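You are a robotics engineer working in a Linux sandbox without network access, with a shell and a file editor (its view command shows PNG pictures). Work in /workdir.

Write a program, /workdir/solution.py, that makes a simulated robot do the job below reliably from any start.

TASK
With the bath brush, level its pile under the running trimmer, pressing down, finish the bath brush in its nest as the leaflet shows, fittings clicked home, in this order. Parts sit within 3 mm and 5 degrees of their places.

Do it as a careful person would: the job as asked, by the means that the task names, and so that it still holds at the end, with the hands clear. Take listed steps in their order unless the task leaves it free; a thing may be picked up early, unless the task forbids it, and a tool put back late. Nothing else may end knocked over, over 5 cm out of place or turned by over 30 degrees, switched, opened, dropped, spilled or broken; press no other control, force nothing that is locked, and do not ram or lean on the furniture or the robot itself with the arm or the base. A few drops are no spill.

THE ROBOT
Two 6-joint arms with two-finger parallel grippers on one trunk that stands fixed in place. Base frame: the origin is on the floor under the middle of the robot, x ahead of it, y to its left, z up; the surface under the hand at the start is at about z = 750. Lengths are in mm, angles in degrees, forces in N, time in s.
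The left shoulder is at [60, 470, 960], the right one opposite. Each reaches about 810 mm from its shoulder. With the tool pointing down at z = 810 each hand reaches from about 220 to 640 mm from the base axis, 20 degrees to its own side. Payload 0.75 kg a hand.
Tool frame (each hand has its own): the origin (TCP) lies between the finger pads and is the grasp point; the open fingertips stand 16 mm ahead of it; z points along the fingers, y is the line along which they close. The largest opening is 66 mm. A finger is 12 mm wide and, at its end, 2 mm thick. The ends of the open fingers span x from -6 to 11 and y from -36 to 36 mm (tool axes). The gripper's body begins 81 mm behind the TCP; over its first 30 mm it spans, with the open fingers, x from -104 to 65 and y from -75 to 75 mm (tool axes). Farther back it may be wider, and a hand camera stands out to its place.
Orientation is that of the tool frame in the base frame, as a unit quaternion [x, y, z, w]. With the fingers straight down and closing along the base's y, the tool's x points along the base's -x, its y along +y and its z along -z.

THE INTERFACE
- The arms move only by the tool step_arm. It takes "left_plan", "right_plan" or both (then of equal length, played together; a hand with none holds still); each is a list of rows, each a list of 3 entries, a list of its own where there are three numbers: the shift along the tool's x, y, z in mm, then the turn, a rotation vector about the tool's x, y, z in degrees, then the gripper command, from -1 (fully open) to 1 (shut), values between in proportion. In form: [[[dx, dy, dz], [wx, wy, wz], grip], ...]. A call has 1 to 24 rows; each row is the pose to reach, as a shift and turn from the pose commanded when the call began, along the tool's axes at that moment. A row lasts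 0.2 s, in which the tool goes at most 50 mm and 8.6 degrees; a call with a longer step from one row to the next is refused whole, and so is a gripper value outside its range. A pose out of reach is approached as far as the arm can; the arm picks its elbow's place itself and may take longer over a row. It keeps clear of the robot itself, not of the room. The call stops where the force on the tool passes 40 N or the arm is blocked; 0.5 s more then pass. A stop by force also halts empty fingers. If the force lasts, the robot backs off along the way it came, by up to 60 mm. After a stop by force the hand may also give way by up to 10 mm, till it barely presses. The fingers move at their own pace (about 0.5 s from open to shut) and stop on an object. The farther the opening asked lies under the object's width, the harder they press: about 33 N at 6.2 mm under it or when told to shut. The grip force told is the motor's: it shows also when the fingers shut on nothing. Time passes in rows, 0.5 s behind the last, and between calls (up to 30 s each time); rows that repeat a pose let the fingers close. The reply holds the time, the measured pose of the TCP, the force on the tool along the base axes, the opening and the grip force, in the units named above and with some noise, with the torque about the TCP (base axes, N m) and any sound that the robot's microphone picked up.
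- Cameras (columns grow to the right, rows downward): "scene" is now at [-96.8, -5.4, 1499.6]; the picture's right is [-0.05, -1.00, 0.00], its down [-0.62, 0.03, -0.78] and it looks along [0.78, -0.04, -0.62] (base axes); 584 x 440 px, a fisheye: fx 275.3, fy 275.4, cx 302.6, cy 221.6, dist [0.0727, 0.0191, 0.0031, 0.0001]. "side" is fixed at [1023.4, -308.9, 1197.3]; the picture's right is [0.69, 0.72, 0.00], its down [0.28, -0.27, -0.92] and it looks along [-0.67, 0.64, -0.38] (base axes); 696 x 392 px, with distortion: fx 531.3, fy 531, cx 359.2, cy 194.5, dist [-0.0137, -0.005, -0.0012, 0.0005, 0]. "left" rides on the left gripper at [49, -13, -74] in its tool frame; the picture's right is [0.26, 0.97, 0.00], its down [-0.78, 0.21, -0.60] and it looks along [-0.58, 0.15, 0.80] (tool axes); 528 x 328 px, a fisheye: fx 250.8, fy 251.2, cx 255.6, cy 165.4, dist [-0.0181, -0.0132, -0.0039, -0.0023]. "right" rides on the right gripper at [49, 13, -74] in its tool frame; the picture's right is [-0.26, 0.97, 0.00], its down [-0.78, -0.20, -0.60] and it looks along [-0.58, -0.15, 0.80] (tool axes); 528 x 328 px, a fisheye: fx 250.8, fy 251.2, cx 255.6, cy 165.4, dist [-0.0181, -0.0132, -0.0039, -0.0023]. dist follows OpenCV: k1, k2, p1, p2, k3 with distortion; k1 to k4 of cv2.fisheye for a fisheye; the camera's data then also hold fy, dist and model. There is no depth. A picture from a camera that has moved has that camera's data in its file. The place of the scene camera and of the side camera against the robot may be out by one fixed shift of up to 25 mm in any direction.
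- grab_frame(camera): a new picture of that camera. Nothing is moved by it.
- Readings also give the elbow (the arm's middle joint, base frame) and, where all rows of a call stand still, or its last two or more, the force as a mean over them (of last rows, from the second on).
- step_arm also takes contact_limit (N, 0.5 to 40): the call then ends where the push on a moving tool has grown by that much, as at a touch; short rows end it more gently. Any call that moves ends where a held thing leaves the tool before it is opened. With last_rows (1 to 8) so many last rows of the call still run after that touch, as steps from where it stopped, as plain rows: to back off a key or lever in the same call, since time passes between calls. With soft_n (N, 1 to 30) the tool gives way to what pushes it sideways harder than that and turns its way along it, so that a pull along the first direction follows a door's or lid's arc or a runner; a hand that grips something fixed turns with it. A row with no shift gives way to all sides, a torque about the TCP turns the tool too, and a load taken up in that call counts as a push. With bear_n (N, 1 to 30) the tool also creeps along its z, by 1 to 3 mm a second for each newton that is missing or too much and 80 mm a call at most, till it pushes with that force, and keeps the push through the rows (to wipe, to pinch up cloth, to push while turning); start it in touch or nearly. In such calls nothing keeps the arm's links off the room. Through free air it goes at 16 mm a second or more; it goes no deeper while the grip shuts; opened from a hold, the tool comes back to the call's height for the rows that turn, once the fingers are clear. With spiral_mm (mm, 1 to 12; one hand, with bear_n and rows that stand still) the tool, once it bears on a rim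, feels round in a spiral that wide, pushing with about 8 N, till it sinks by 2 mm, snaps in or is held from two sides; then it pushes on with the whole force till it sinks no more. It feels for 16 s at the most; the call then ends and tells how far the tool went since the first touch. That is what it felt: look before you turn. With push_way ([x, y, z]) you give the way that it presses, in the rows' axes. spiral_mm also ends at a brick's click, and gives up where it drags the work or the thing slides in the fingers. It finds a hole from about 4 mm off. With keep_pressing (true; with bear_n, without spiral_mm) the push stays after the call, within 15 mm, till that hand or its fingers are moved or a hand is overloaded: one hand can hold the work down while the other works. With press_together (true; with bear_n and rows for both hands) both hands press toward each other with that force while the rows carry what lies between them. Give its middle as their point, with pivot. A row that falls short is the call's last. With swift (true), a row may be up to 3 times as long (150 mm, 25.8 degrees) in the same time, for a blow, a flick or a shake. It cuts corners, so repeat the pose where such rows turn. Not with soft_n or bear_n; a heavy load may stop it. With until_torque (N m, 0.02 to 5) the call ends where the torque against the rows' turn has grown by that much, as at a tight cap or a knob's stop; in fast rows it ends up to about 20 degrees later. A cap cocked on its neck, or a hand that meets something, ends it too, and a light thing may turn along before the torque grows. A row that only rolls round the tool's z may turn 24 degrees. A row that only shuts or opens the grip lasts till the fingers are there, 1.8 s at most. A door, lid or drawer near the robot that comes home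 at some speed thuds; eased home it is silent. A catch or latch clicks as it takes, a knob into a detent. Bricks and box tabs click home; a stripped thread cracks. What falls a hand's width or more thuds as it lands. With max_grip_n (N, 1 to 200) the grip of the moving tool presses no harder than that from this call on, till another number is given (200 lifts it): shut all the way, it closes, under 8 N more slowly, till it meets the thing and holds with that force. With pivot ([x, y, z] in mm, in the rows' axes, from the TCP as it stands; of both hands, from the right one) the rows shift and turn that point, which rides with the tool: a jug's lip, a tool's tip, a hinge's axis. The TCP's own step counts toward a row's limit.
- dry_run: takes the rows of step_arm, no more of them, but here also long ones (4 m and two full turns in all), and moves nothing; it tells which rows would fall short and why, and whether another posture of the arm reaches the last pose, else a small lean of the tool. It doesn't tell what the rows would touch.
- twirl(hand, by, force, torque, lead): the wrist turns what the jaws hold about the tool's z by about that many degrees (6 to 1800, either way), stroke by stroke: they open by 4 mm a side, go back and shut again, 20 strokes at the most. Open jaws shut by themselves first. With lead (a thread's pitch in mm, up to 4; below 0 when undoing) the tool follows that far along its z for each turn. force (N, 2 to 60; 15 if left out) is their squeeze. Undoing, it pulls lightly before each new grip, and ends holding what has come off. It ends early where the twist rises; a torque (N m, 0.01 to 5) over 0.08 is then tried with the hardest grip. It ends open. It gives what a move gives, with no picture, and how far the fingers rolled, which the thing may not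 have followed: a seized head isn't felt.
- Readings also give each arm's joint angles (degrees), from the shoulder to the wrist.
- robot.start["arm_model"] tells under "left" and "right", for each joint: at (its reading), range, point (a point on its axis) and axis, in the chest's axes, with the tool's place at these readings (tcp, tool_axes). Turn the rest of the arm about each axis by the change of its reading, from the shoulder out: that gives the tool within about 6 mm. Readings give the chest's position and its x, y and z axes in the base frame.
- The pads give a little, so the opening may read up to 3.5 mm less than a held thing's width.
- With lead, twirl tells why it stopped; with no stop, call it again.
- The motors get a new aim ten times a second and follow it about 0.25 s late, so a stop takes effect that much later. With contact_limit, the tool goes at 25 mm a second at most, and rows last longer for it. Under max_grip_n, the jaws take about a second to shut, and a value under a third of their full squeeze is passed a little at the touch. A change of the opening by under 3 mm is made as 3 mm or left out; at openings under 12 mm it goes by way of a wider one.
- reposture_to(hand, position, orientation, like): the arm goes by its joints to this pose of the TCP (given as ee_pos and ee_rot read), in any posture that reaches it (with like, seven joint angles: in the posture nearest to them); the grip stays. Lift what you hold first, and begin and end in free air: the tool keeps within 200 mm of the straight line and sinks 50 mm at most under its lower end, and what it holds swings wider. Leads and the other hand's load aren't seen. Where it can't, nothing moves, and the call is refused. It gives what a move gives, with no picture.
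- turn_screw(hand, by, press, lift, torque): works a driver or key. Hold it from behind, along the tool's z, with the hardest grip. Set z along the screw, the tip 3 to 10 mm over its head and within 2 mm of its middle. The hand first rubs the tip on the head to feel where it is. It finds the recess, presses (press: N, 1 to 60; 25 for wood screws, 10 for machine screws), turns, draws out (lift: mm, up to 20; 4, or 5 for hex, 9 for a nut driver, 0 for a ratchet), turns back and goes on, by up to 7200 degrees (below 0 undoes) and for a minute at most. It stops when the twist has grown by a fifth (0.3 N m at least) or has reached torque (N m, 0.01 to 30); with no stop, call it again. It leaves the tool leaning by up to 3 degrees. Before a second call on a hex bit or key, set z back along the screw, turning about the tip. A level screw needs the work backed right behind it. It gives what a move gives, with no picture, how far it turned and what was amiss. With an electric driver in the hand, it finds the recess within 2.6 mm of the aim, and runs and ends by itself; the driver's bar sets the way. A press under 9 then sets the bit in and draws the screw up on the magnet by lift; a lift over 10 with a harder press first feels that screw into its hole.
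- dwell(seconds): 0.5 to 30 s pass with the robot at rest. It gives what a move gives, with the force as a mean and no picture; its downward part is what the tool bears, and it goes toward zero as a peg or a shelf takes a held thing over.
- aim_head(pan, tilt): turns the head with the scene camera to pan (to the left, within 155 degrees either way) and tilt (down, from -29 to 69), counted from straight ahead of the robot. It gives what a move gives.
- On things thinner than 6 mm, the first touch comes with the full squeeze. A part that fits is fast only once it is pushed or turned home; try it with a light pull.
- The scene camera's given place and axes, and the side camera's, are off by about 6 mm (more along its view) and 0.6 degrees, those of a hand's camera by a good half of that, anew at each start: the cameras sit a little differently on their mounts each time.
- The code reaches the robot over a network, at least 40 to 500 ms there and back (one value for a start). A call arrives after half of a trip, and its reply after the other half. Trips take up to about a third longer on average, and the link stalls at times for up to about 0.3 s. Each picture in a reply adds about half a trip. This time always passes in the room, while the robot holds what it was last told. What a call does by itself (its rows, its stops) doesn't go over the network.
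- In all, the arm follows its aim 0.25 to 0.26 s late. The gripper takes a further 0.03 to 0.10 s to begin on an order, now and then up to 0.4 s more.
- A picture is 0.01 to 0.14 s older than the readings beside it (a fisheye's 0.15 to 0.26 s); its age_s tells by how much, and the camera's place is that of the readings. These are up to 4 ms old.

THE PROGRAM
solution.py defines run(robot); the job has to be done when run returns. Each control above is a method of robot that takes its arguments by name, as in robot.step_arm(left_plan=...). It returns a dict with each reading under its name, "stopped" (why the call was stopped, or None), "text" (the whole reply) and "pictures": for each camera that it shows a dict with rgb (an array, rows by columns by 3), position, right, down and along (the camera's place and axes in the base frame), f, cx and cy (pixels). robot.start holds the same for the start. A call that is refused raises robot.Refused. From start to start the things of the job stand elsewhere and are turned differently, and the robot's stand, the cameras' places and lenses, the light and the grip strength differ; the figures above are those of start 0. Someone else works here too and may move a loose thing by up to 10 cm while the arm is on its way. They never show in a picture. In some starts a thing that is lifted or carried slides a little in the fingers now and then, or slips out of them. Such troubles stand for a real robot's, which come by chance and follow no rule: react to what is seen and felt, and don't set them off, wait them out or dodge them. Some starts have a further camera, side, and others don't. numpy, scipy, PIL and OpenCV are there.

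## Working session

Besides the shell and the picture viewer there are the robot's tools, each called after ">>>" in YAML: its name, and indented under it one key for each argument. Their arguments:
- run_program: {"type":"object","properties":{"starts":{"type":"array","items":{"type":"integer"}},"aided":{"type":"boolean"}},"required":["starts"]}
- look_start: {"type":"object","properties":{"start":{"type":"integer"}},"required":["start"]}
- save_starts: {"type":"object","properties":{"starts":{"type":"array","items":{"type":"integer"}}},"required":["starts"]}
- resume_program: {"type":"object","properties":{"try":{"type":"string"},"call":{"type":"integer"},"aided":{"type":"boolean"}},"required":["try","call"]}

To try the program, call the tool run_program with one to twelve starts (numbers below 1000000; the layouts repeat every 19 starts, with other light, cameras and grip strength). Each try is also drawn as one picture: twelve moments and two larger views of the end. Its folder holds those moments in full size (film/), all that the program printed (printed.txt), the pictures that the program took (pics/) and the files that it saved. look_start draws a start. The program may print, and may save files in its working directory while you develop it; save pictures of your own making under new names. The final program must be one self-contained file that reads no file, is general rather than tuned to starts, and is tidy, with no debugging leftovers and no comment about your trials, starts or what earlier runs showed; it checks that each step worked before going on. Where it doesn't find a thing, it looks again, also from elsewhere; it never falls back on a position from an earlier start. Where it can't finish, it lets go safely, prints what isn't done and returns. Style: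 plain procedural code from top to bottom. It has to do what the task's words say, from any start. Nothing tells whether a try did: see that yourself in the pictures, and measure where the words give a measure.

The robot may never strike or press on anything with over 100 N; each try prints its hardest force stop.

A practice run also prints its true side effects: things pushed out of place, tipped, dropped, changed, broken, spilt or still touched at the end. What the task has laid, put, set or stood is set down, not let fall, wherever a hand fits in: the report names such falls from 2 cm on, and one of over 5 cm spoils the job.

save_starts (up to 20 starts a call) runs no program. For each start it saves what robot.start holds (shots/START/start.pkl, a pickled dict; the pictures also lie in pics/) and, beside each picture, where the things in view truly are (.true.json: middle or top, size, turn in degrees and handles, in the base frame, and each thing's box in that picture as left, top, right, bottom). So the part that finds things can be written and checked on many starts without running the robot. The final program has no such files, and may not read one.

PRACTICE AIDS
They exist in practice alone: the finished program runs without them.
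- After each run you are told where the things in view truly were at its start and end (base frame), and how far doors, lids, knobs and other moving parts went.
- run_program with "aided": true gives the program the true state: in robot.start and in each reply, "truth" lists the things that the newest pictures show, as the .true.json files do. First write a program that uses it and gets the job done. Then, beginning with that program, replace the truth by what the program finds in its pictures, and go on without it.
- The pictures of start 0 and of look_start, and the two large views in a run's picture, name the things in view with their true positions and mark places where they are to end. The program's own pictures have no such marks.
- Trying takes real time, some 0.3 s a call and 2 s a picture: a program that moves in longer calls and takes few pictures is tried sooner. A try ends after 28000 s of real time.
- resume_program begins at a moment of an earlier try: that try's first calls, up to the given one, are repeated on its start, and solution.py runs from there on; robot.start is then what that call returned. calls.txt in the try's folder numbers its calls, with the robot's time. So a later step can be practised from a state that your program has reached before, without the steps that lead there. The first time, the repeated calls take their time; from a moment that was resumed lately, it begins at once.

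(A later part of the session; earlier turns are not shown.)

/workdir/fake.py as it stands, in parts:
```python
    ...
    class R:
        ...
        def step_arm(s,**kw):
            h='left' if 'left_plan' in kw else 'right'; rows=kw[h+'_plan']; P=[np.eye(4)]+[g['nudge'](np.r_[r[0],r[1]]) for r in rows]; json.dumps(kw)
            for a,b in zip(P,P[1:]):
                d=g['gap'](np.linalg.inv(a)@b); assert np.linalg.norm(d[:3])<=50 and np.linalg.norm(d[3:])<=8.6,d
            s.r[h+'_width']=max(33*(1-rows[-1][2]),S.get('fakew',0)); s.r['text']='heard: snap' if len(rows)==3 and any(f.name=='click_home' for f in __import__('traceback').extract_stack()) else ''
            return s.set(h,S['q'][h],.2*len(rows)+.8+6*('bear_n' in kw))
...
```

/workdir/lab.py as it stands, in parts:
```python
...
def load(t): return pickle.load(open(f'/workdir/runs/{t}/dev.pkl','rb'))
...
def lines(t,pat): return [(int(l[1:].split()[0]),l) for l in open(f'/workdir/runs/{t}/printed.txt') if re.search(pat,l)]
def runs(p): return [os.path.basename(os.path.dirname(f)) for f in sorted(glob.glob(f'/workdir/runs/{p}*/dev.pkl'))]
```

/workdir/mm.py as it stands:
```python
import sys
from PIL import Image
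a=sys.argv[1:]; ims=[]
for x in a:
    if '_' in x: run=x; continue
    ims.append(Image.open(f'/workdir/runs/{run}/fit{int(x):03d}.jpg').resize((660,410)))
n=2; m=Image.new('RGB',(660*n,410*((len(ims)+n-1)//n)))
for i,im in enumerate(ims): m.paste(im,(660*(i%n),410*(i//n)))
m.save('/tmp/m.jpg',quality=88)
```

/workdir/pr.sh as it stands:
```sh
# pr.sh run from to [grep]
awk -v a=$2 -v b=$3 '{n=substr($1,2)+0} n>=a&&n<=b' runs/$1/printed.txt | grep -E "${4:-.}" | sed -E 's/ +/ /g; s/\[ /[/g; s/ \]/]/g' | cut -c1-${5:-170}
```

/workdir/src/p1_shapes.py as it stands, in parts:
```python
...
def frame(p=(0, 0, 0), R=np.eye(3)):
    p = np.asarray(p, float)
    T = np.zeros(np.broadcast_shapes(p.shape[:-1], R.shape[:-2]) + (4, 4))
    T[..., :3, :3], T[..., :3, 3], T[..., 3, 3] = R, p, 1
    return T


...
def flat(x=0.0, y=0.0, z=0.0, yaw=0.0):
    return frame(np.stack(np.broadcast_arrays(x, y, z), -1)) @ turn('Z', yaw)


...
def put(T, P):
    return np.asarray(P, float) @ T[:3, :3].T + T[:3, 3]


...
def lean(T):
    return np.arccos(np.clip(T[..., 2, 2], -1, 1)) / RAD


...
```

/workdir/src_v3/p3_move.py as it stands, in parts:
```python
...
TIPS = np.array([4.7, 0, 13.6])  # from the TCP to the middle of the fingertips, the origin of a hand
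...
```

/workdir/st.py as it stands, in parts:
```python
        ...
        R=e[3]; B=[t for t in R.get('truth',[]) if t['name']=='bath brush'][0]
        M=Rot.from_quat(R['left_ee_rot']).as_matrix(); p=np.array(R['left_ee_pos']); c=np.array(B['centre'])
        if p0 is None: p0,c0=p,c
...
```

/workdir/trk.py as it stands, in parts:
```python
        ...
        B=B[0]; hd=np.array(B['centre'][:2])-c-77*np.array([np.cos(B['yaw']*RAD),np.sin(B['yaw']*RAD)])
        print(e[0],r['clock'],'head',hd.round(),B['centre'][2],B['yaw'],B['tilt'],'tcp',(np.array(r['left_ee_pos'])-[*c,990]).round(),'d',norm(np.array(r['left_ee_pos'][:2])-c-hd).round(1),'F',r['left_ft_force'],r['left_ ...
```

```bash
cd /workdir && bash pr.sh 060_start275 335 393 '>|  at' 150
```

```text
[337 532s] > take left pad in hand [-2.2 -0.6 11.7 -0.7 1.3 15.] w 17.1 TRUE [386 43 776] yaw -91.0 tilt 1 est-true [-6.2 -2.6 -0.8]
[341 539s] at [0.2 0. 26.3 1.9 -0.7 -0.4] TRUE [264 243 810] yaw -121.0 tilt 3 est
[341 539s] > carry pad in hand [-2.3 -0.7 11.8 -3.4 3.3 15.] TRUE [264 243 810] yaw -121.0 tilt 3 est-true [-4.2 -2.2 -1.5]
[343 544s] at [-2.9 0.3 18.1 19.1 5.1 -0.2] TRUE [261 245 800] yaw -119.0 tilt 17 es
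[344 550s] > rock_in pad [1. 0. 0. 0.] in by 1.9 [2.5 -3.2 9.8 -0.4 -0.1 -0.2] [-6 3 10] TRUE [260 240 793] yaw -121.0 tilt 5 est-true [-3.2 -1.5 -1.1
[345 550s] at [1.5 -4.2 10.3 0.2 0. -0.5] TRUE [260 240 793] yaw -121.0 tilt 5 est
[347 552s] at [0.4 -3.3 26.9 0.7 0.1 -0.2] TRUE [260 241 809] yaw -121.0 tilt 6 est
[349 554s] at [1.4 -0.9 17.2 0.6 0. -0.1] TRUE [262 240 800] yaw -120.0 tilt 6 est
[351 555s] at [0.5 -1.7 17.2 -0.1 0.1 0.1] TRUE [262 241 800] yaw -120.0 tilt 7 est
[351 555s] > aim pad [0.5 -1.7 17.2 -0.1 0.1 0.1] TRUE [262 241 800] yaw -120.0 tilt 7 est-true [-4.5 -0.6 -0.6]
[352 558s] > drop_in pad in by 1.3 [-0.3 -0.8 10.4 -0. -0.1 -0.1] [-2 2 13] TRUE [261 242 793] yaw -120.0 tilt 7 est-true [-2.6 -0.8 -0.4]
[353 558s] at [-1. -2. 10.6 0.1 0.6 -0.4] TRUE [261 242 793] yaw -120.0 tilt 7 est
[355 560s] at [-1.7 -2.8 26. 0.1 0.1 0.] TRUE [260 243 808] yaw -120.0 tilt 7 est
[357 564s] at [1.6 -3. 19.8 -18.4 -5.4 0.3] TRUE [263 241 802] yaw -118.0 tilt 26 es
[358 569s] > rock_in pad [1. 1. 0. 0.] in by 1.4 [-2.6 3.9 10.3 0.4 0.1 0.6] [4 0 12] TRUE [266 245 793] yaw -119.0 tilt 8 est-true [-3.2 -1.5 -0.4]
[359 569s] at [-2.3 2.1 10.6 0.3 -0.5 0.7] TRUE [266 245 793] yaw -119.0 tilt 8 est
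[361 572s] at [-1. 0.9 27.2 0.4 -0.5 0.8] TRUE [265 244 809] yaw -119.0 tilt 8 est
[363 574s] at [0.2 -1.1 17.1 -0. 0.1 -0.1] TRUE [263 243 800] yaw -120.0 tilt 9 est
[363 574s] > aim pad [0.2 -1.1 17.1 -0. 0.1 -0.1] TRUE [263 243 800] yaw -120.0 tilt 9 est-true [-4.3 -1.8 -0.6]
[364 576s] > drop_in pad in by 1.1 [0.5 -0. 10.6 0.2 -0.3 0.1] [0 -1 12] TRUE [263 242 793] yaw -120.0 tilt 9 est-true [-3.3 -1. -0.1]
[365 576s] at [0.4 -1.3 10.6 -0.1 0. 0.1] TRUE [263 242 793] yaw -120.0 tilt 9 est
[367 578s] at [-0. -1.6 26. 0.1 -0.2 0.4] TRUE [262 243 808] yaw -120.0 tilt 9 est
[369 583s] at [-1.6 2. 18.6 18.7 5.1 0.2] TRUE [263 244 800] yaw -119.0 tilt 14 es
[370 588s] > rock_in pad [2. 1. 0. 0.] in by 1.1 [2.4 -0.7 10.6 -0.1 -0.3 -0.4] [-4 3 7] TRUE [262 240 793] yaw -121.0 tilt 9 est-true [-3. -0.9 -0.1]
[371 588s] at [1.2 -1.4 10.9 -0.4 -0. -0.5] TRUE [262 240 793] yaw -121.0 tilt 8 est
[373 591s] at [0.1 -1. 26.2 -0.2 0.3 -0.3] TRUE [262 241 808] yaw -120.0 tilt 9 est
[375 593s] at [0.2 -2.1 17.9 -0.5 0.6 -0.1] TRUE [261 241 800] yaw -120.0 tilt 9 est
[375 593s] > aim pad [0.2 -2.1 17.9 -0.5 0.6 -0.1] TRUE [261 241 800] yaw -120.0 tilt 9 est-true [-4.3 -0.6 0.3]
[376 596s] > drop_in pad in by 1.0 [0.6 -0.8 10.7 -0. -0.4 0.2] [0 -1 11] TRUE [261 241 793] yaw -120.0 tilt 8 est-true [-3. -0.8 0.1]
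[377 596s] at [0.1 -2.2 10.7 -0.5 0.3 -0.1] TRUE [261 241 793] yaw -120.0 tilt 8 est
[379 598s] at [-0.9 -2.9 24.7 -0.7 0.7 -0.1] TRUE [260 242 807] yaw -120.0 tilt 8 est
[381 602s] at [-1.1 -0.7 19. -5.4 18.8 0.3] TRUE [263 239 801] yaw -121.0 tilt 25 es
[382 608s] > rock_in pad [2. 1. 0. 1.] in by 1.2 [1.8 0. 10.5 0.1 -0.3 -0.] [2 -4 11] TRUE [262 239 793] yaw -120.0 tilt 8 est-true [-3.4 -0.5 -0.2]
[383 608s] at [1.9 -1.1 10.6 -0.2 0.1 -0.2] TRUE [262 239 793] yaw -120.0 tilt 8 est
[385 610s] at [1.2 -0.8 25.8 0. -0.1 -0.2] TRUE [262 240 808] yaw -120.0 tilt 8 est
[387 612s] at [-1.4 -1.7 16.7 -0.1 0.4 -0.3] TRUE [261 242 799] yaw -120.0 tilt 8 est
[389 614s] at [-0.6 -1.4 16.6 -0.1 -0. 0.] TRUE [261 242 799] yaw -120.0 tilt 8 est
[389 614s] > aim pad [-0.6 -1.4 16.6 -0.1 -0. 0.] TRUE [261 242 799] yaw -120.0 tilt 8 est-true [-3.9 -1.2 -0.1]
[390 616s] > drop_in pad in by 1.2 [-0.3 0.3 10.5 0. -0.5 -0.1] [-1 0 8] TRUE [262 241 793] yaw -120.0 tilt 8 est-true [-3.2 -0.5 -0.1]
[391 616s] at [-0.6 -1.1 10.7 -0.3 0.1 -0.3] TRUE [262 241 793] yaw -120.0 tilt 8 est
[393 619s] at [-0.3 -0.8 26.8 0.1 -0.6 0.] TRUE [262 241 809] yaw -120.0 tilt 8 est
[393 619s] > fit_part RAISED Trouble('the pad does not go into its hole')
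```

```bash
cd /workdir && grep -h 'choose pad' runs/060*/printed.txt | cut -c1-120; bash pr.sh 060_start268 312 352 '>|  at|jaws|TEXT' 150 | grep -v press
```

```text
[315 490s] > choose pad left tilt 8 [42. 53. 56.  4. 64. -1.] [ 30.  19. 120.  13.  38. -66.]
[346 632s] > choose pad left tilt 8 [57. 56. 51. -1. 63.  0.] [ 55.  18. 122.   6.  32. -38.]
[337 633s] > choose pad right tilt 24 [49. 38. 89. -4. 28.  6.] [ 67.  58.  47.   3.  49. -11.]
[340 574s] > choose pad left tilt 8 [52. 59. 45.  3. 67. 10.] [ 48.  19. 119.  13.  35. -47.]
[318 546s] > choose pad left tilt 24 [51. 55. 56. -4. 47. 10.] [ 52.  40.  83.  -9.  79. 162.]
[333 627s] > choose pad right tilt 24 [45. 40. 84. -2. 31. -1.] [ 64.  60.  44.   4.  52. -15.]
[330 524s] > choose pad left tilt 0 [52. 49. 65.  3. 66.  2.] [ 48.  13. 129.   2.  38. -33.]
[324 535s] > choose pad right tilt 24 [44. 40. 85.  2. 32. -1.] [ 63.  56.  52.   7.  50. -13.]
[343 531s] > choose pad right tilt 8 [ 66.  48.  67.   4.  60. -29.] [ 40.  33.  94.   8.  50. -58.]
[315 598s] jaws (0,) {} 10.9 25.5 moved [0.4 0.4 0.1]
[316 598s] > take right rivet 3 in hand [-1.2 0.2 21.7 16.1 0.2 164.6] w 10.9 TRUE [373 -154 780] yaw -91.0 tilt 3 est-true [-0.3 -3.4 0.1]
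[320 607s] at [-0. -0.1 37.7 0.5 -0.2 0.2] TRUE [306 53 823] yaw -61.0 tilt 2 est-
[320 607s] > carry rivet 3 in hand [-1.2 0.2 21.6 9.7 3.1 165.2] TRUE [306 53 823] yaw -61.0 tilt 2 est-true [2.6 -2.6 0.1]
[322 610s] at [-0.2 -1.1 26.3 0. 0. 0.3] TRUE [306 53 812] yaw -61.0 tilt 2 est-
[322 610s] > aim rivet 3 [-0.2 -1.1 26.3 0. 0. 0.3] TRUE [306 53 812] yaw -61.0 tilt 2 est-true [1.9 -2.5 -0.3]
[323 613s] > drop_in rivet 3 in by 0.8 [-2.5 1.1 22. -0. 0.6 -0.2] [2 6 8] TRUE [308 56 808] yaw -61.0 tilt 5 est-true [2.3 -3.4 -0.6]
[324 613s] at [-1.6 -0. 19. -0.4 -0.3 0.1] TRUE [307 54 804] yaw -61.0 tilt 5 est-
[326 617s] > sink rivet 3 in by 20.0 [-0. 0.6 2.8 0. 0.1 -0.2] [1 0 4] TRUE [307 53 788] yaw -61.0 tilt 1 est-true [2.8 -3.2 0.1]
[327 617s] at [-0.7 -0.3 2.3 0.3 1.2 -0.1] TRUE [307 53 788] yaw -61.0 tilt 1 est-
[328 620s] jaws (27.5,) {} 27.9 0.1 moved [-3.1 -0.5 0.5]
[330 622s] > let_go rivet 3 [-0.4 0.4 2.4 -0.5 1.5 -0.1] TRUE [309 53 787] yaw -70.0 tilt 0 est-true [0.9 -3.1 0.6]
[334 627s] TEXT heard: snap
[336 633s] jaws (40,) {} 40.0 0.2 moved [-0.3 2. 1.5]
[337 633s] > push_home rivet 3 True [-0.5 0.1 1.5 -0.3 1.9 -0.1] TRUE [308 52 786] yaw -70.0 tilt 0 est-true [2.2 -2.6 0.7]
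[337 633s] > fit_part rivet 3 clicked True [-0.5 0.1 1.5 -0.3 1.9 -0.1] TRUE [308 52 786] yaw -70.0 tilt 0 est-true [2.2 -2.6 0.7] [2.6 0.4 -0.1]
[337 633s] > choose pad right tilt 24 [49. 38. 89. -4. 28. 6.] [67. 58. 47. 3. 49. -11.]
[343 642s] jaws (0,) {} 16.9 26.4 moved [0.5 0.2 -0.1]
[344 642s] > take right pad in hand [-1.8 0.5 14. 35.2 -4.8 161.3] w 16.9 TRUE [431 -57 776] yaw -91.0 tilt 1 est-true [0.6 -4. -0.4]
[348 650s] at [-1. -0.8 24.5 -1. 1.4 0.2] TRUE [309 140 808] yaw -61.0 tilt 2 est-
[348 650s] > carry pad in hand [-1.4 0.2 14.2 31.3 -2.3 162.5] TRUE [309 140 808] yaw -61.0 tilt 2 est-true [3.6 -2.1 -1.4]
[350 653s] at [-0.2 -0.6 15.7 -0.6 -0.2 0.4] TRUE [309 140 799] yaw -61.0 tilt 2 est-
[350 653s] > aim pad [-0.2 -0.6 15.7 -0.6 -0.2 0.4] TRUE [309 140 799] yaw -61.0 tilt 2 est-true [3.7 -2.6 -1.2]
[351 656s] > drop_in pad in by 1.9 [-1.2 -0.8 9.8 -0. 0.4 -0.1] [2 3 5] TRUE [309 141 793] yaw -61.0 tilt 1 est-true [3.5 -2.7 -1.]
[352 656s] at [-1.4 -1.4 10.4 -1. 0.6 0.4] TRUE [309 141 793] yaw -61.0 tilt 1 est-
```

```bash
cd /workdir && bash pr.sh 060_start268 353 372 '>|  at|jaws|TEXT|drive' 150 | grep -v press; python mm.py 060_start268 356 358 359 060_start275 351
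```

```text
[353 660s] drive r [313 141 811] miss [0.6 0.1 -1.] F [-1 0 -4] w 18.3 q [67 59 41 3 56 -10]
[354 660s] at [-2.3 -1.2 25.3 0. 1.2 0.3] TRUE [309 142 809] yaw -61.0 tilt 1 est-
[355 664s] drive r [312 142 805] miss [1.7 1.2 0.5] F [1 1 2] w 18.3 q [75 60 42 -23 56 3]
[356 664s] at [-1.8 3. 20.1 20. -5.3 0.1] TRUE [309 143 803] yaw -64.0 tilt 21 est
[357 670s] > rock_in pad [0. 1. 0. 0.] in by 12.8 [-1.9 -18.5 -1.1 -1.1 -0.9 1.5] [-2 5 3] TRUE [291 143 783] yaw -60.0 tilt 3 est-true [4. -2.1 -1.9]
[358 670s] > sink pad in by 12.3 [-2. -19.8 -0.6 -1. -1. 1.5] [-2 5 3] TRUE [291 143 783] yaw -60.0 tilt 3 est-true [3.6 -1.5 -1.4]
[360 673s] jaws (35.5,) {} 35.2 0.1 moved [-0. -0.4 -0.1]
[361 675s] drive r [294 142 811] miss [-0.4 -0.6 0.5] F [0 -1 -4] w 35.2 q [69 59 40 4 59 -10]
[362 675s] > let_go pad [-1.5 -21. -1.3 0.1 -0.6 1.6] TRUE [290 144 782] yaw -62.0 tilt 2 est-true [3.5 -2.4 -1.2]
[363 680s] drive r [314 143 800] miss [-1.6 -0.2 -2.1] F [-2 0 3] w 0.0 q [67 55 53 5 44 -13]
[365 683s] drive r [316 142 794] miss [0.1 -0.9 -0.2] F [0 1 3] w 0.0 q [67 55 53 5 43 -13]
[370 691s] drive r [312 134 810] miss [-0.1 -0.7 -0.2] F [0 -1 -5] w 0.0 q [67 53 53 3 46 -12]
[371 692s] jaws (40,) {} 40.0 0.0 moved [-1.1 0.3 0.1]
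[372 692s] > push_home pad False [-1.5 -21.1 -1.1 1.4 0.5 1.7] TRUE [289 141 782] yaw -61.0 tilt 3 est-true [3.3 -0.5 -1.]
```

View /tmp/m.jpg

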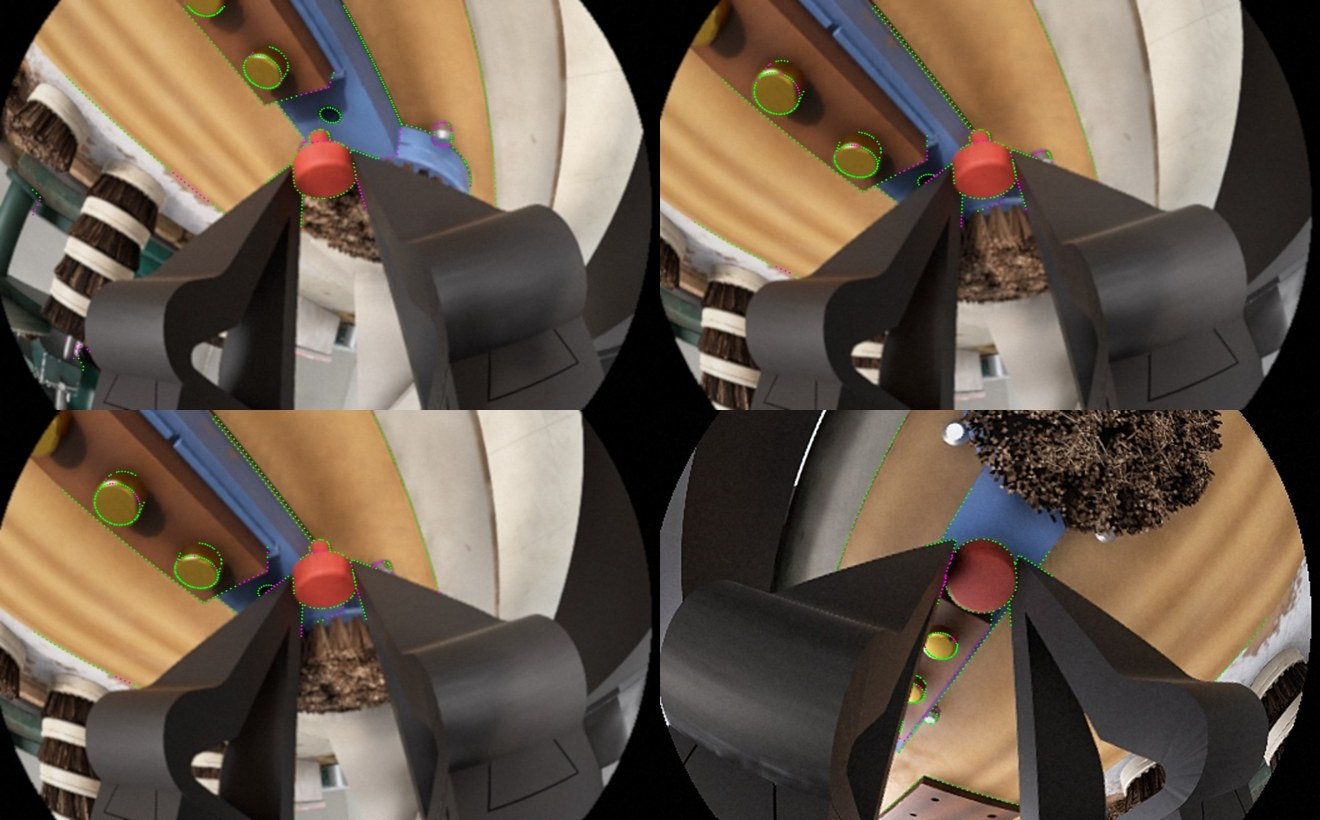

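```bash
cd /workdir && bash pr.sh 060_start266 376 386 '.' 170 | grep -v press; bash pr.sh 060_start283 380 386 '.' 170 | grep -v press; ls runs/060_start266/fit38* runs/060_start283/fit38*
```

```text
[376 587s] jaws (40,) {} 40.0 0.1 moved [0.8 -1. -0.1]
[377 587s] look l l-1.00 l+1.00 bd0.95 bh1.00 gp0.34 r21.00 r31.00 et0.56 lp0.67 
[377 587s] > push_home eyelet True [-0.5 -0.2 2. 0.8 -0.3 0.3] TRUE [359 147 778] yaw -120.0 tilt 0 est-true [0.9 1.2 1.8]
[377 587s] > fit_part eyelet clicked True [-0.5 -0.2 2. 0.8 -0.3 0.3] TRUE [359 147 778] yaw -120.0 tilt 0 est-true [0.9 1.2 1.8] [-1.6 0.5 -0.3]
[377 587s] > choose loop left tilt 32 [41. 62. 44. 31. 56. -59.] [54. 46. 72. -14. 89. 151.]
[378 590s] drive l [489 -33 830] miss [1.3 1.2 -0.4] F [-13 10 1] w 27.0 q [41 58 42 30 61 -56]
[379 590s] look l l-1.00 l+0.90 bd0.93 lp0.60 
[380 593s] drive l [487 -35 789] miss [-1. -1.6 -0.3] F [3 -1 3] w 27.0 q [41 61 44 32 56 -59]
[381 593s] look l l-1.00 l+1.00 bd0.63 lp0.24 
[382 594s] drive l [488 -35 789] miss [-0.4 -1.4 3.3] F [6 -6 0] w 27.0 q [41 61 43 32 56 -59]
[383 595s] drive l [487 -34 785] miss [-1.4 0.1 -0.6] F [2 -1 2] w 27.0 q [41 61 44 32 56 -59]
[384 596s] drive l [487 -33 785] miss [-1.5 0.5 -1.] F [-9 7 3] w 27.0 q [42 61 44 31 56 -58]
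[385 598s] jaws (0,) {} 10.4 33.1 moved [-0.3 -0.1 -0.6]
[385 598s] > take RAISED Lost('the loop is not in the fingers')
[385 598s] > fit_part RAISED Lost('the loop is not in the fingers')
[380 580s] look r r-0.90 r+1.00 bd0.93 bh1.00 gp0.65 r10.96 r20.97 r30.90 pd1.00 
[380 580s] > push_home pad True [-0.3 0.3 1.1 0.5 -1.4 0.2] TRUE [398 -157 782] yaw 91.0 tilt 0 est-true [3.9 4. 1.2]
[380 580s] > fit_part pad clicked True [-0.3 0.3 1.1 0.5 -1.4 0.2] TRUE [398 -157 782] yaw 91.0 tilt 0 est-true [3.9 4. 1.2] [-1.1 -0.3 0.2]
[380 580s] > choose eyelet right tilt 8 [68. 58. 45. 1. 71. -10.] [50. 46. 69. 3. 60. -29.]
[381 584s] drive r [275 95 829] miss [-1.6 0.6 0.9] F [-6 -15 0] w 40.0 q [68 55 42 1 77 -10]
[382 584s] look r r-0.64 r+0.97 bd0.86 lt0.33 et0.88 lp0.82 
[383 586s] drive r [277 91 783] miss [0.2 -3.1 -3.6] F [-6 -12 1] w 40.0 q [68 58 45 1 72 -10]
[384 586s] look r r-0.66 r+0.93 bd0.06 et0.11 lp0.10 
[384 586s] > take RAISED Lost('the eyelet is not where it was')
[384 586s] > fit_part RAISED Lost('the eyelet is not where it was')
runs/060_start266/fit381.jpg
runs/060_start283/fit380.jpg
runs/060_start283/fit382.jpg
runs/060_start283/fit384.jpg
```

```bash
cd /workdir && python mm.py 060_start266 379 381 060_start283 382 384
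```

```text
(no output)
```

View /tmp/m.jpg

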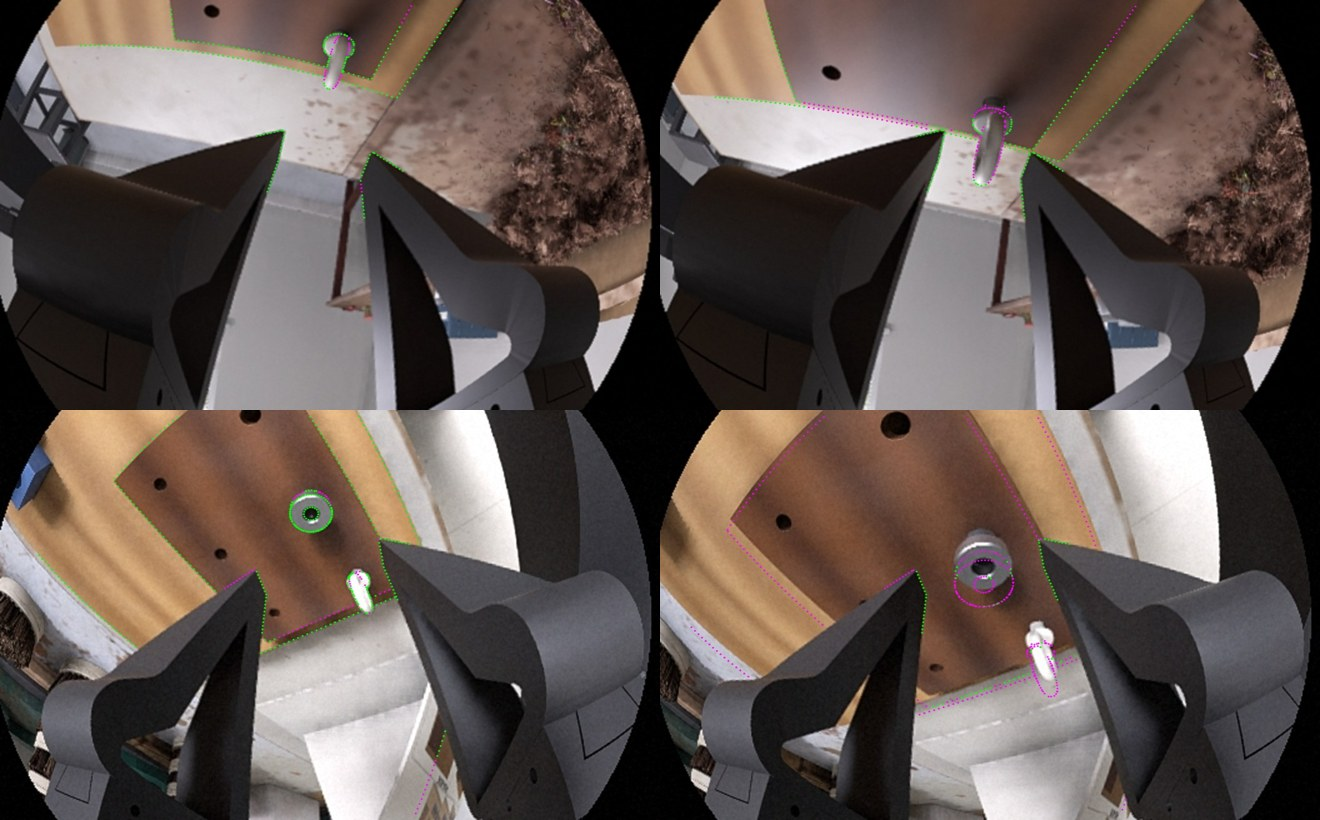

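```bash
cd /workdir && cat lab.py | head -40; cat sw.py; cat > /tmp/mv.py <<'E'
import pickle,glob,re,numpy as np
from scipy.spatial.transform import Rotation as Rot
rows=[]
for r in sorted(glob.glob('runs/060*')):
    d=pickle.load(open(r+'/dev.pkl','rb')); log=[l for l in d['log'] if l[1]!='drive']
    sh={}
    for l in open(r+'/printed.txt'):
        m=re.match(r'\[(\d+) .*look .* bd([\d.]+)',l)
        if m: sh[int(m[1])]=float(m[2])
    last=None; off={}
    for l in log:
        if l[1]=='grab_frame':
            h=l[2]['camera']
            if h in('left','right') and last is not None:
                p=d['pics'][l[0]]
                R=Rot.from_quat(last[h+'_ee_rot']).as_matrix()
                c=R.T@(np.array(p['position'])-last[h+'_ee_pos'])
                off.setdefault(h,[]).append((l[0],c,sh.get(l[0],np.nan)))
        elif 'left_ee_pos' in l[3]: last=l[3]
    for h,v in off.items():
        m=np.median([c for _,c,_ in v],0)
        rows+=[(np.linalg.norm(c-m),s,int(r[-3:]),n) for n,c,s in v]
rows=np.array(rows); print(np.percentile(rows[:,0],[50,75,90,95,99,100]).round(2))
for a,b in((0,.5),(.5,1),(1,1.5),(1.5,2.5),(2.5,99)):
    m=(rows[:,0]>=a)&(rows[:,0]<b); print(a,b,m.sum(),np.nanmean(rows[m,1]).round(2),np.nanpercentile(rows[m,1],10).round(2))
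for s,n in((283,384),(266,381),(283,382)): print(rows[(rows[:,2]==s)&(rows[:,3]==n)].round(2))
E
python /tmp/mv.py
```

```text
import pickle,zlib,glob,sys,time,os
exec(''.join(open(f).read() for f in sorted(glob.glob('/workdir/src/p[0-9]*.py'))))
np.set_printoptions(precision=2,suppress=True,linewidth=220)
def load(t): return pickle.load(open(f'/workdir/runs/{t}/dev.pkl','rb'))
def state(d,n): S.clear(); S.update(pickle.loads(zlib.decompress(d['states'][n])))
import re
from PIL import Image
def getpic(d,n):
    h=[e[2]['camera'] for e in d['log'] if e[0]==n and e[1]=='grab_frame'][0]
    p=dict(d['pics'][n],camera=h+' camera'); p['dist']=[float(k) for k in p['dist']]; p['smooth']=cv2.GaussianBlur(np.float32(p['rgb']),(0,0),.7); return h,p
def crop(p,h,W=64,H=84,k=2.5,ov=None,tag='',at=(0,0,8),img=None):
    c=project(p,put(inv(local(h+' camera')),at)); w,hh=int(W*k),int(H*k)
    M=np.array([[k,0,w/2-k*c[0]],[0,k,hh/2-k*c[1]]])
    im=cv2.warpAffine(np.array(p['rgb'] if img is None else img),M,(w,hh),flags=cv2.INTER_CUBIC); im=(255*(im/255.)**0.8).astype(np.uint8)
    if ov:
        for uv in outline(p,ov)['uv'][::2]: cv2.circle(im,tuple(np.round((uv*k+M[:,2])*8).astype(int)),3,(0,255,0),-1,cv2.LINE_AA,3)
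    cv2.putText(im,tag,(3,12),0,.4,(255,255,255),1); return im
def sheet(ims,n):
    while len(ims)%n: ims.append(ims[0]*0)
    Image.fromarray(np.vstack([np.hstack(ims[i:i+n]) for i in range(0,len(ims),n)])).save('/tmp/m.jpg',quality=90)
def lines(t,pat): return [(int(l[1:].split()[0]),l) for l in open(f'/workdir/runs/{t}/printed.txt') if re.search(pat,l)]
def runs(p): return [os.path.basename(os.path.dirname(f)) for f in sorted(glob.glob(f'/workdir/runs/{p}*/dev.pkl'))]
"""sw.py run lo hi: slides with true head and wads"""
exec(open('lab.py').read())
t=sys.argv[1]; d=load(t); lo,hi=map(int,sys.argv[2:4]); drum=[x for e in d['log'] if e[1]!='drive' for x in e[3].get('truth',[]) if x['name']=='sanding drum'][0]['centre']
M=inv(flat(*drum[:2],990,1.7)); L=dict(lines(t,'> slide')); I=lambda v:' '.join(str(int(round(x))) for x in v)
for e in d['log']:
    if e[1]=='step_arm' and lo<=e[0]<=hi:
        r=e[3]; T=r.get('truth',[]); B=[x for x in T if x['name']=='bath brush']
        W=[I(put(M,x['centre']))+(f" t{x['tilt']}" if x.get('tilt') else '') for x in T if ('wad' in x['name'] or 'clump' in x['name']) and x['centre'][2]>985]
        state(d,e[0]); G=between('trimmer','left')
        print(e[0],(re.findall(r'\[[^\]]*\]',L.get(e[0],''))+['',''])[1].replace('.','').replace('  ',' '),'head',*([I(put(M@flat(*B[0]['centre'],B[0]['yaw']),(-77,0,-23))),f"s{181.7-B[0]['yaw']:.0f} t{B[0].get('tilt')}"] if B else []),'| tip',I(G[:3,3]),round(180-lean(G)),'F',I(r['left_ft_force']),'w',r['left_width'],W,'STOP' if r['stopped'] else '')
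[0.48 0.78 1.17 1.44 1.95 4.17]
0 0.5 912 0.8 0.67
0.5 1 541 0.76 0.58
1 1.5 201 0.75 0.57
1.5 2.5 70 0.83 0.68
2.5 99 4 0.74 0.56
[[1.08e+00 6.00e-02 2.83e+02 3.84e+02]]
[[  0.99   0.63 266.   381.  ]]
[[3.80e-01 8.60e-01 2.83e+02 3.82e+02]]
```

```bash
cd /workdir && python - <<'E'
exec(open('lab.py').read())
d=load('060_start283'); print({k:v for k,v in d['pics'][384].items() if k in('age_s',)}, [round(p['age_s'],2) for p in list(d['pics'].values())[-8:]])
for t in ('060_start281','060_start275','060_start267'):
    L=lines(t,'> sliding_grasp'); print(t,[(n,re.sub(r'\s+',' ',l)[25:60]) for n,l in L[:3]])
E
grep -h -E 'TEXT' runs/060_start281/printed.txt runs/060_start275/printed.txt | head -12 | cut -c1-220
```

```text
{'age_s': 0.196} [0.18, 0.19, 0.19, 0.19, 0.19, 0.18, 0.19, 0.2]
060_start281 [(68, '(-76, -20) 160.0 46 40 [[95, 89, 82'), (85, ' (13, -4) 160.0 52 15 [[85, 78, 71,'), (106, 'p (13, -4) 160.0 52 15 [[87, 79, 72')]
060_start275 [(68, ' (-76, -20) 160.0 46 40 [[96, 89, 8'), (84, ' (13, -4) 160.0 52 15 [[84, 77, 70,'), (114, 'p (38, -16) 190.0 52 17 [[95, 88, 8')]
060_start267 [(69, ' (-76, -20) 160.0 46 40 [[89, 82, 7'), (85, ' (13, -4) 160.0 55 15 [[81, 72, 64,'), (118, 'p (38, -16) 190.0 52 17 [[88, 76, 6')]
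[97 145s]    TEXT stopped in row 10 (left hand): the force on the tool passed its limit at 40 N (the readings are from after the stop); the commanded pose is now the measured one
[120 190s]    TEXT heard: thud | stopped in row 4 (left hand): the force on the tool passed its limit at 40 N (the readings are from after the stop); the commanded pose is now the measured one
[265 426s]    TEXT heard: snap
[295 471s]    TEXT heard: snap
[327 520s]    TEXT heard: snap
```

```bash
cd /workdir && python sw.py 060_start281 91 99; python sw.py 060_start281 114 121; echo; python sw.py 060_start275 91 99; echo; python sw.py 060_start267 93 99
```

```text
91  head -77 -19 0 s27 t0 | tip -218 54 11 52 F 0 2 -1 w 33.2 ['-106 75 11', '-19 -40 10'] 
94 [-69 -17] head -74 -24 0 s25 t0 | tip -218 44 10 48 F -5 5 2 w 33.2 ['-106 75 11', '-15 -42 10'] 
95 [-62 -15] head -67 -20 0 s21 t0 | tip -214 39 10 47 F -6 4 4 w 33.2 ['-106 75 11', '-9 -43 10'] 
96 [-54 -13] head -58 -15 0 s18 t0 | tip -209 34 10 48 F -7 5 3 w 33.2 ['-106 75 11', '-4 -44 10'] 
97  head -61 -19 0 s18 t1 | tip -206 29 9 47 F 5 -2 2 w 33.6 ['-106 75 11', '0 -45 10'] STOP
115 [-72 -12] head -76 -19 0 s25 t0 | tip -219 49 10 48 F -8 5 2 w 33.2 ['-106 75 11', '0 -45 10'] 
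116 [-64 -13] head -68 -15 0 s21 t0 | tip -215 42 10 48 F -7 6 3 w 33.2 ['-106 75 11', '0 -45 10'] 
117 [-57 -13] head -58 -15 0 s18 t0 | tip -208 34 10 47 F 1 1 6 w 33.2 ['-106 75 11', '0 -45 10'] 
118 [-49 -11] head -51 -13 0 s15 t0 | tip -204 29 9 48 F -7 5 3 w 33.2 ['-106 75 11', '0 -46 10'] 
119 [-41 -10] head -42 -6 0 s15 t0 | tip -194 35 10 47 F -9 3 3 w 33.2 ['-106 75 11', '4 -47 10'] 
120  head -52 -4 0 s16 t0 | tip -192 36 9 47 F 6 -3 2 w 33.9 ['-106 75 11'] STOP

93 [-69 -17] head -77 -28 0 s25 t0 | tip -217 43 10 48 F -7 4 2 w 33.6 ['-131 54 11', '-36 32 10'] 
94 [-62 -15] head -70 -23 0 s21 t0 | tip -214 39 10 48 F -6 3 4 w 33.6 ['-131 54 11', '-34 36 10'] 
95 [-54 -13] head -61 -18 0 s18 t0 | tip -207 33 10 47 F -1 1 4 w 33.6 ['-131 54 11', '-30 44 10'] 
96 [-47 -11] head -65 -25 0 s18 t0 | tip -206 25 8 47 F -9 6 1 w 33.9 ['-131 54 11', '-29 49 10'] 
97 [-40 -9] head -52 -12 0 s17 t0 | tip -194 35 8 47 F -6 2 3 w 33.9 ['-130 59 11', '-26 52 10'] 
98 [-32 -8] head -44 -7 0 s16 t0 | tip -185 39 8 47 F -10 4 2 w 33.9 ['-129 64 11', '-23 57 10'] 
99 [-25 -6] head -36 -7 0 s16 t0 | tip -179 39 8 47 F -11 4 3 w 33.9 ['-128 65 11', '-21 59 10'] 

94  head -76 -25 0 s28 t0 | tip -215 51 9 51 F -6 5 3 w 33.6 ['-120 60 11', '-30 19 10'] 
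95 [-69 -17] head -76 -26 0 s28 t0 | tip -215 49 9 51 F -4 5 2 w 33.6 ['-120 60 11', '-30 19 10'] 
96  head -68 -23 0 s24 t0 | tip -213 42 9 50 F -5 5 4 w 33.6 ['-120 60 11', '-26 23 10'] 
97 [-62 -15] head -68 -23 0 s24 t0 | tip -213 41 9 50 F -6 5 3 w 33.6 ['-120 60 11', '-25 23 10'] 
98 [-54 -13] head -61 -20 0 s20 t0 | tip -210 34 8 50 F -3 2 4 w 33.6 ['-120 60 11', '-19 30 10'] 
99 [-47 -11] head -51 -15 0 s15 t0 | tip -204 27 8 50 F -7 7 2 w 33.6 ['-120 60 11', '-14 33 10'] 
```

```bash
cd /workdir && ls -t *.py *.md *.txt 2>/dev/null | head -40 | tr '\n' ' '; echo; cat > kk.py <<'E'
"""all kicks in aided runs"""
exec(open('lab.py').read())
import collections
out=[]
for t in [r for p in ('03','04','05','06') for r in runs(p)]:
    try: d=load(t)
    except Exception: continue
    dr=[x for e in d['log'] if e[1]!='drive' and isinstance(e[3],dict) for x in e[3].get('truth',[]) if x['name']=='sanding drum']
    if not dr: continue
    M=inv(flat(*dr[0]['centre'][:2],990,1.7)); prev=None; far=-200
    for e in d['log']:
        if e[1]!='step_arm': continue
        r=e[3]; B=[x for x in r.get('truth',[]) if x['name']=='bath brush']
        if not B or B[0]['centre'][2]<1000: prev=None; continue
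        head=put(M@flat(*B[0]['centre'],B[0]['yaw']),(-77,0,-23)); s=(181.7-B[0]['yaw']+180)%360-180
        H=M@frame(r['left_ee_pos'],Rot.from_quat(r['left_ee_rot']).as_matrix())@frame(TIPS)
        cur=dict(t=t,n=e[0],head=head,s=s,tip=H[:3,3],tilt=180-lean(H),F=np.array(r['left_ft_force']),w=r['left_width'],clock=r['clock'],bt=B[0].get('tilt'),stop=bool(r['stopped']) and 'force' in r['text'],rows=len(e[2].get('left_plan',[])),
                 wad=min([norm(put(M,x['centre'])[:2]-head[:2]) for x in r['truth'] if 'wad' in x['name'] or 'clump' in x['name']]+[999]),q=r['left_joint angles'])
        if prev and cur['rows'] and 30<cur['w']<36 and 30<prev['w']<36 and max(prev['head'][0],head[0])>-68:
            cur['slip']=norm((prev['head']-prev['tip'])[:2])-norm((head-cur['tip'])[:2]); cur['prev']={k:v for k,v in prev.items() if k!='prev'}; cur['far']=far
            out.append(cur)
        far=max(far,head[0]); prev=cur
pickle.dump(out,open('/tmp/kk.pkl','wb')); print(len(out),len({o['t'] for o in out}))
for o in out:
    if o['slip']>4.5 or o['stop']:
        p=o['prev']; print(o['t'][:3]+'_'+o['t'][9:],o['n'],p['head'].round().astype(int),'s%.0f'%p['s'],'far%.0f'%o['far'],'al%.0f'%norm((p['head']-p['tip'])[:2]),'ti%.0f'%p['tilt'],'bt',p['bt'],'Fz%.0f'%p['F'][2],'wad%.0f'%p['wad'],'slip%.0f'%o['slip'],'rows',o['rows'],'STOP'*o['stop'])
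E
python kk.py
```

```text
ins.py sw.py trb.py piles.py NOTES.md solution.py s4.py fake.py mm.py w4.py s3.py s2.py y2.py yh.py st.py y1.py wd.py xf.py sg.py wad3.py x13.py wad2.py pile.py wad.py x12.py x11.py rp.py t2.py lab.py zoom.py fr4.py x10.py fr3.py plt.py fr2.py xt.py xa.py ed.py t1.py w3.py 
1124 52
035_2 92 [ -2 -44   0] s34 far-2 al188 ti74 bt 0 Fz13 wad122 slip6 rows 10 
036_2 88 [-34  -9   0] s31 far-20 al191 ti75 bt 0 Fz5 wad83 slip16 rows 8 
043_233 87 [-33 -23   0] s33 far-33 al194 ti85 bt 0 Fz4 wad64 slip7 rows 15 
043_233 88 [-13 -21   0] s35 far-13 al187 ti85 bt 0 Fz10 wad67 slip4 rows 7 STOP
043_235 82 [-31 -23   0] s31 far-31 al198 ti83 bt 0 Fz3 wad68 slip12 rows 11 
043_235 83 [-14 -12   0] s32 far-14 al186 ti82 bt 0 Fz8 wad67 slip7 rows 7 
043_236 81 [-34 -27   0] s30 far-34 al186 ti80 bt 0 Fz3 wad69 slip11 rows 9 
043_236 82 [-16 -18   0] s31 far-16 al176 ti79 bt 0 Fz7 wad68 slip9 rows 7 STOP
043_242 82 [-32 -24   0] s32 far-32 al182 ti83 bt 0 Fz6 wad65 slip9 rows 10 STOP
044_237 113 [-26 -16   3] s26 far-19 al169 ti88 bt 1 Fz14 wad77 slip-1 rows 6 STOP
044_237 140 [-37 -16   0] s26 far22 al170 ti83 bt 0 Fz7 wad84 slip-0 rows 8 STOP
044_237 142 [-21 -17   2] s26 far22 al170 ti83 bt 1 Fz2 wad91 slip0 rows 9 STOP
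044_9 95 [-19 -13   1] s28 far-19 al170 ti85 bt 1 Fz0 wad69 slip6 rows 4 
044_9 113 [-30 -11   1] s26 far-18 al163 ti89 bt 1 Fz16 wad78 slip-0 rows 6 STOP
044_9 139 [-40 -12   0] s26 far22 al163 ti84 bt 0 Fz8 wad91 slip-0 rows 8 STOP
045_249 113 [-14 -23   0] s35 far-12 al180 ti75 bt 0 Fz7 wad98 slip5 rows 6 
045_249 115 [ -7 -28   1] s36 far-7 al175 ti74 bt 1 Fz8 wad105 slip11 rows 6 
045_249 117 [ -4 -26   0] s36 far-4 al165 ti74 bt 0 Fz9 wad104 slip12 rows 7 
045_250 107 [-19 -18   0] s28 far-19 al197 ti79 bt 0 Fz9 wad119 slip-1 rows 5 STOP
045_252 110 [-4 -9  0] s35 far-4 al188 ti83 bt 0 Fz6 wad64 slip3 rows 5 STOP
045_253 105 [-19 -19   0] s30 far-17 al188 ti75 bt 0 Fz8 wad108 slip2 rows 5 STOP
045_256 106 [ -7 -18   0] s28 far-7 al178 ti73 bt 0 Fz7 wad73 slip8 rows 5 
045_256 107 [ -8 -13   0] s27 far-7 al169 ti73 bt 0 Fz5 wad70 slip8 rows 5 STOP
045_261 107 [ -8 -21   0] s34 far-8 al180 ti81 bt 0 Fz7 wad98 slip7 rows 5 STOP
045_262 103 [-18 -32   0] s32 far-18 al187 ti79 bt 0 Fz7 wad139 slip4 rows 4 STOP
046_253 113 [ -4 -24   0] s29 far-4 al190 ti79 bt 0 Fz9 wad115 slip6 rows 9 
046_253 127 [ -9 -11   1] s26 far-4 al183 ti79 bt 2 Fz7 wad101 slip7 rows 4 
046_253 193 [-43 -11   0] s26 far-4 al176 ti71 bt 0 Fz14 wad101 slip-0 rows 5 STOP
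046_253 196 [-61  -6   1] s26 far-4 al177 ti71 bt 1 Fz10 wad101 slip2 rows 12 STOP
046_253 197 [-56  -2   5] s26 far-4 al175 ti76 bt 3 Fz2 wad95 slip-1 rows 6 STOP
046_253 198 [-47   7   2] s25 far-4 al176 ti77 bt 2 Fz4 wad84 slip-0 rows 6 STOP
046_253 201 [-55   0   3] s26 far-4 al175 ti78 bt 2 Fz4 wad93 slip1 rows 9 STOP
046_253 202 [-55  -1   4] s26 far-4 al175 ti79 bt 2 Fz3 wad94 slip-1 rows 7 STOP
046_253 203 [-52   2   3] s26 far-4 al176 ti80 bt 2 Fz3 wad90 slip0 rows 6 STOP
047_253 125 [-10 -15   0] s27 far-10 al187 ti79 bt 0 Fz6 wad105 slip5 rows 4 
047_253 141 [ -7 -15   0] s28 far-7 al179 ti79 bt 0 Fz4 wad105 slip9 rows 9 
050_253 108 [-14 -29   0] s33 far-13 al185 ti73 bt 0 Fz16 wad119 slip6 rows 6 
050_253 110 [ -9 -23   0] s31 far-9 al179 ti73 bt 0 Fz17 wad113 slip5 rows 6 STOP
052_253 106 [-11  -5   0] s28 far-11 al192 ti78 bt 0 Fz5 wad95 slip6 rows 5 
052_253 108 [-6  1  0] s27 far-6 al186 ti78 bt 0 Fz4 wad90 slip9 rows 5 
052_253 112 [4 7 0] s25 far4 al177 ti78 bt 0 Fz5 wad87 slip13 rows 5 
053_253 103 [-57 -29   0] s15 far-57 al192 ti69 bt 0 Fz2 wad122 slip11 rows 7 
055_253 119 [-15 -30   0] s29 far-15 al189 ti67 bt 0 Fz4 wad119 slip7 rows 5 
055_253 122 [ -7 -18   0] s26 far-7 al181 ti67 bt 0 Fz2 wad108 slip9 rows 6 
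056_253 119 [-16 -29   0] s29 far-16 al188 ti78 bt 0 Fz4 wad119 slip5 rows 5 STOP
059_253 117 [-18 -30   0] s31 far-18 al193 ti67 bt 0 Fz3 wad119 slip-1 rows 4 STOP
060_273 143 [32 26  0] s25 far32 al198 ti86 bt 0 Fz7 wad64 slip1 rows 8 STOP
060_275 96 [-61 -18   0] s18 far-61 al164 ti47 bt 0 Fz4 wad70 slip6 rows 14 
060_281 97 [-58 -15   0] s18 far-58 al165 ti49 bt 0 Fz3 wad61 slip5 rows 15 STOP
060_281 120 [-42  -6   0] s15 far-42 al165 ti49 bt 0 Fz3 wad61 slip12 rows 7 STOP
```

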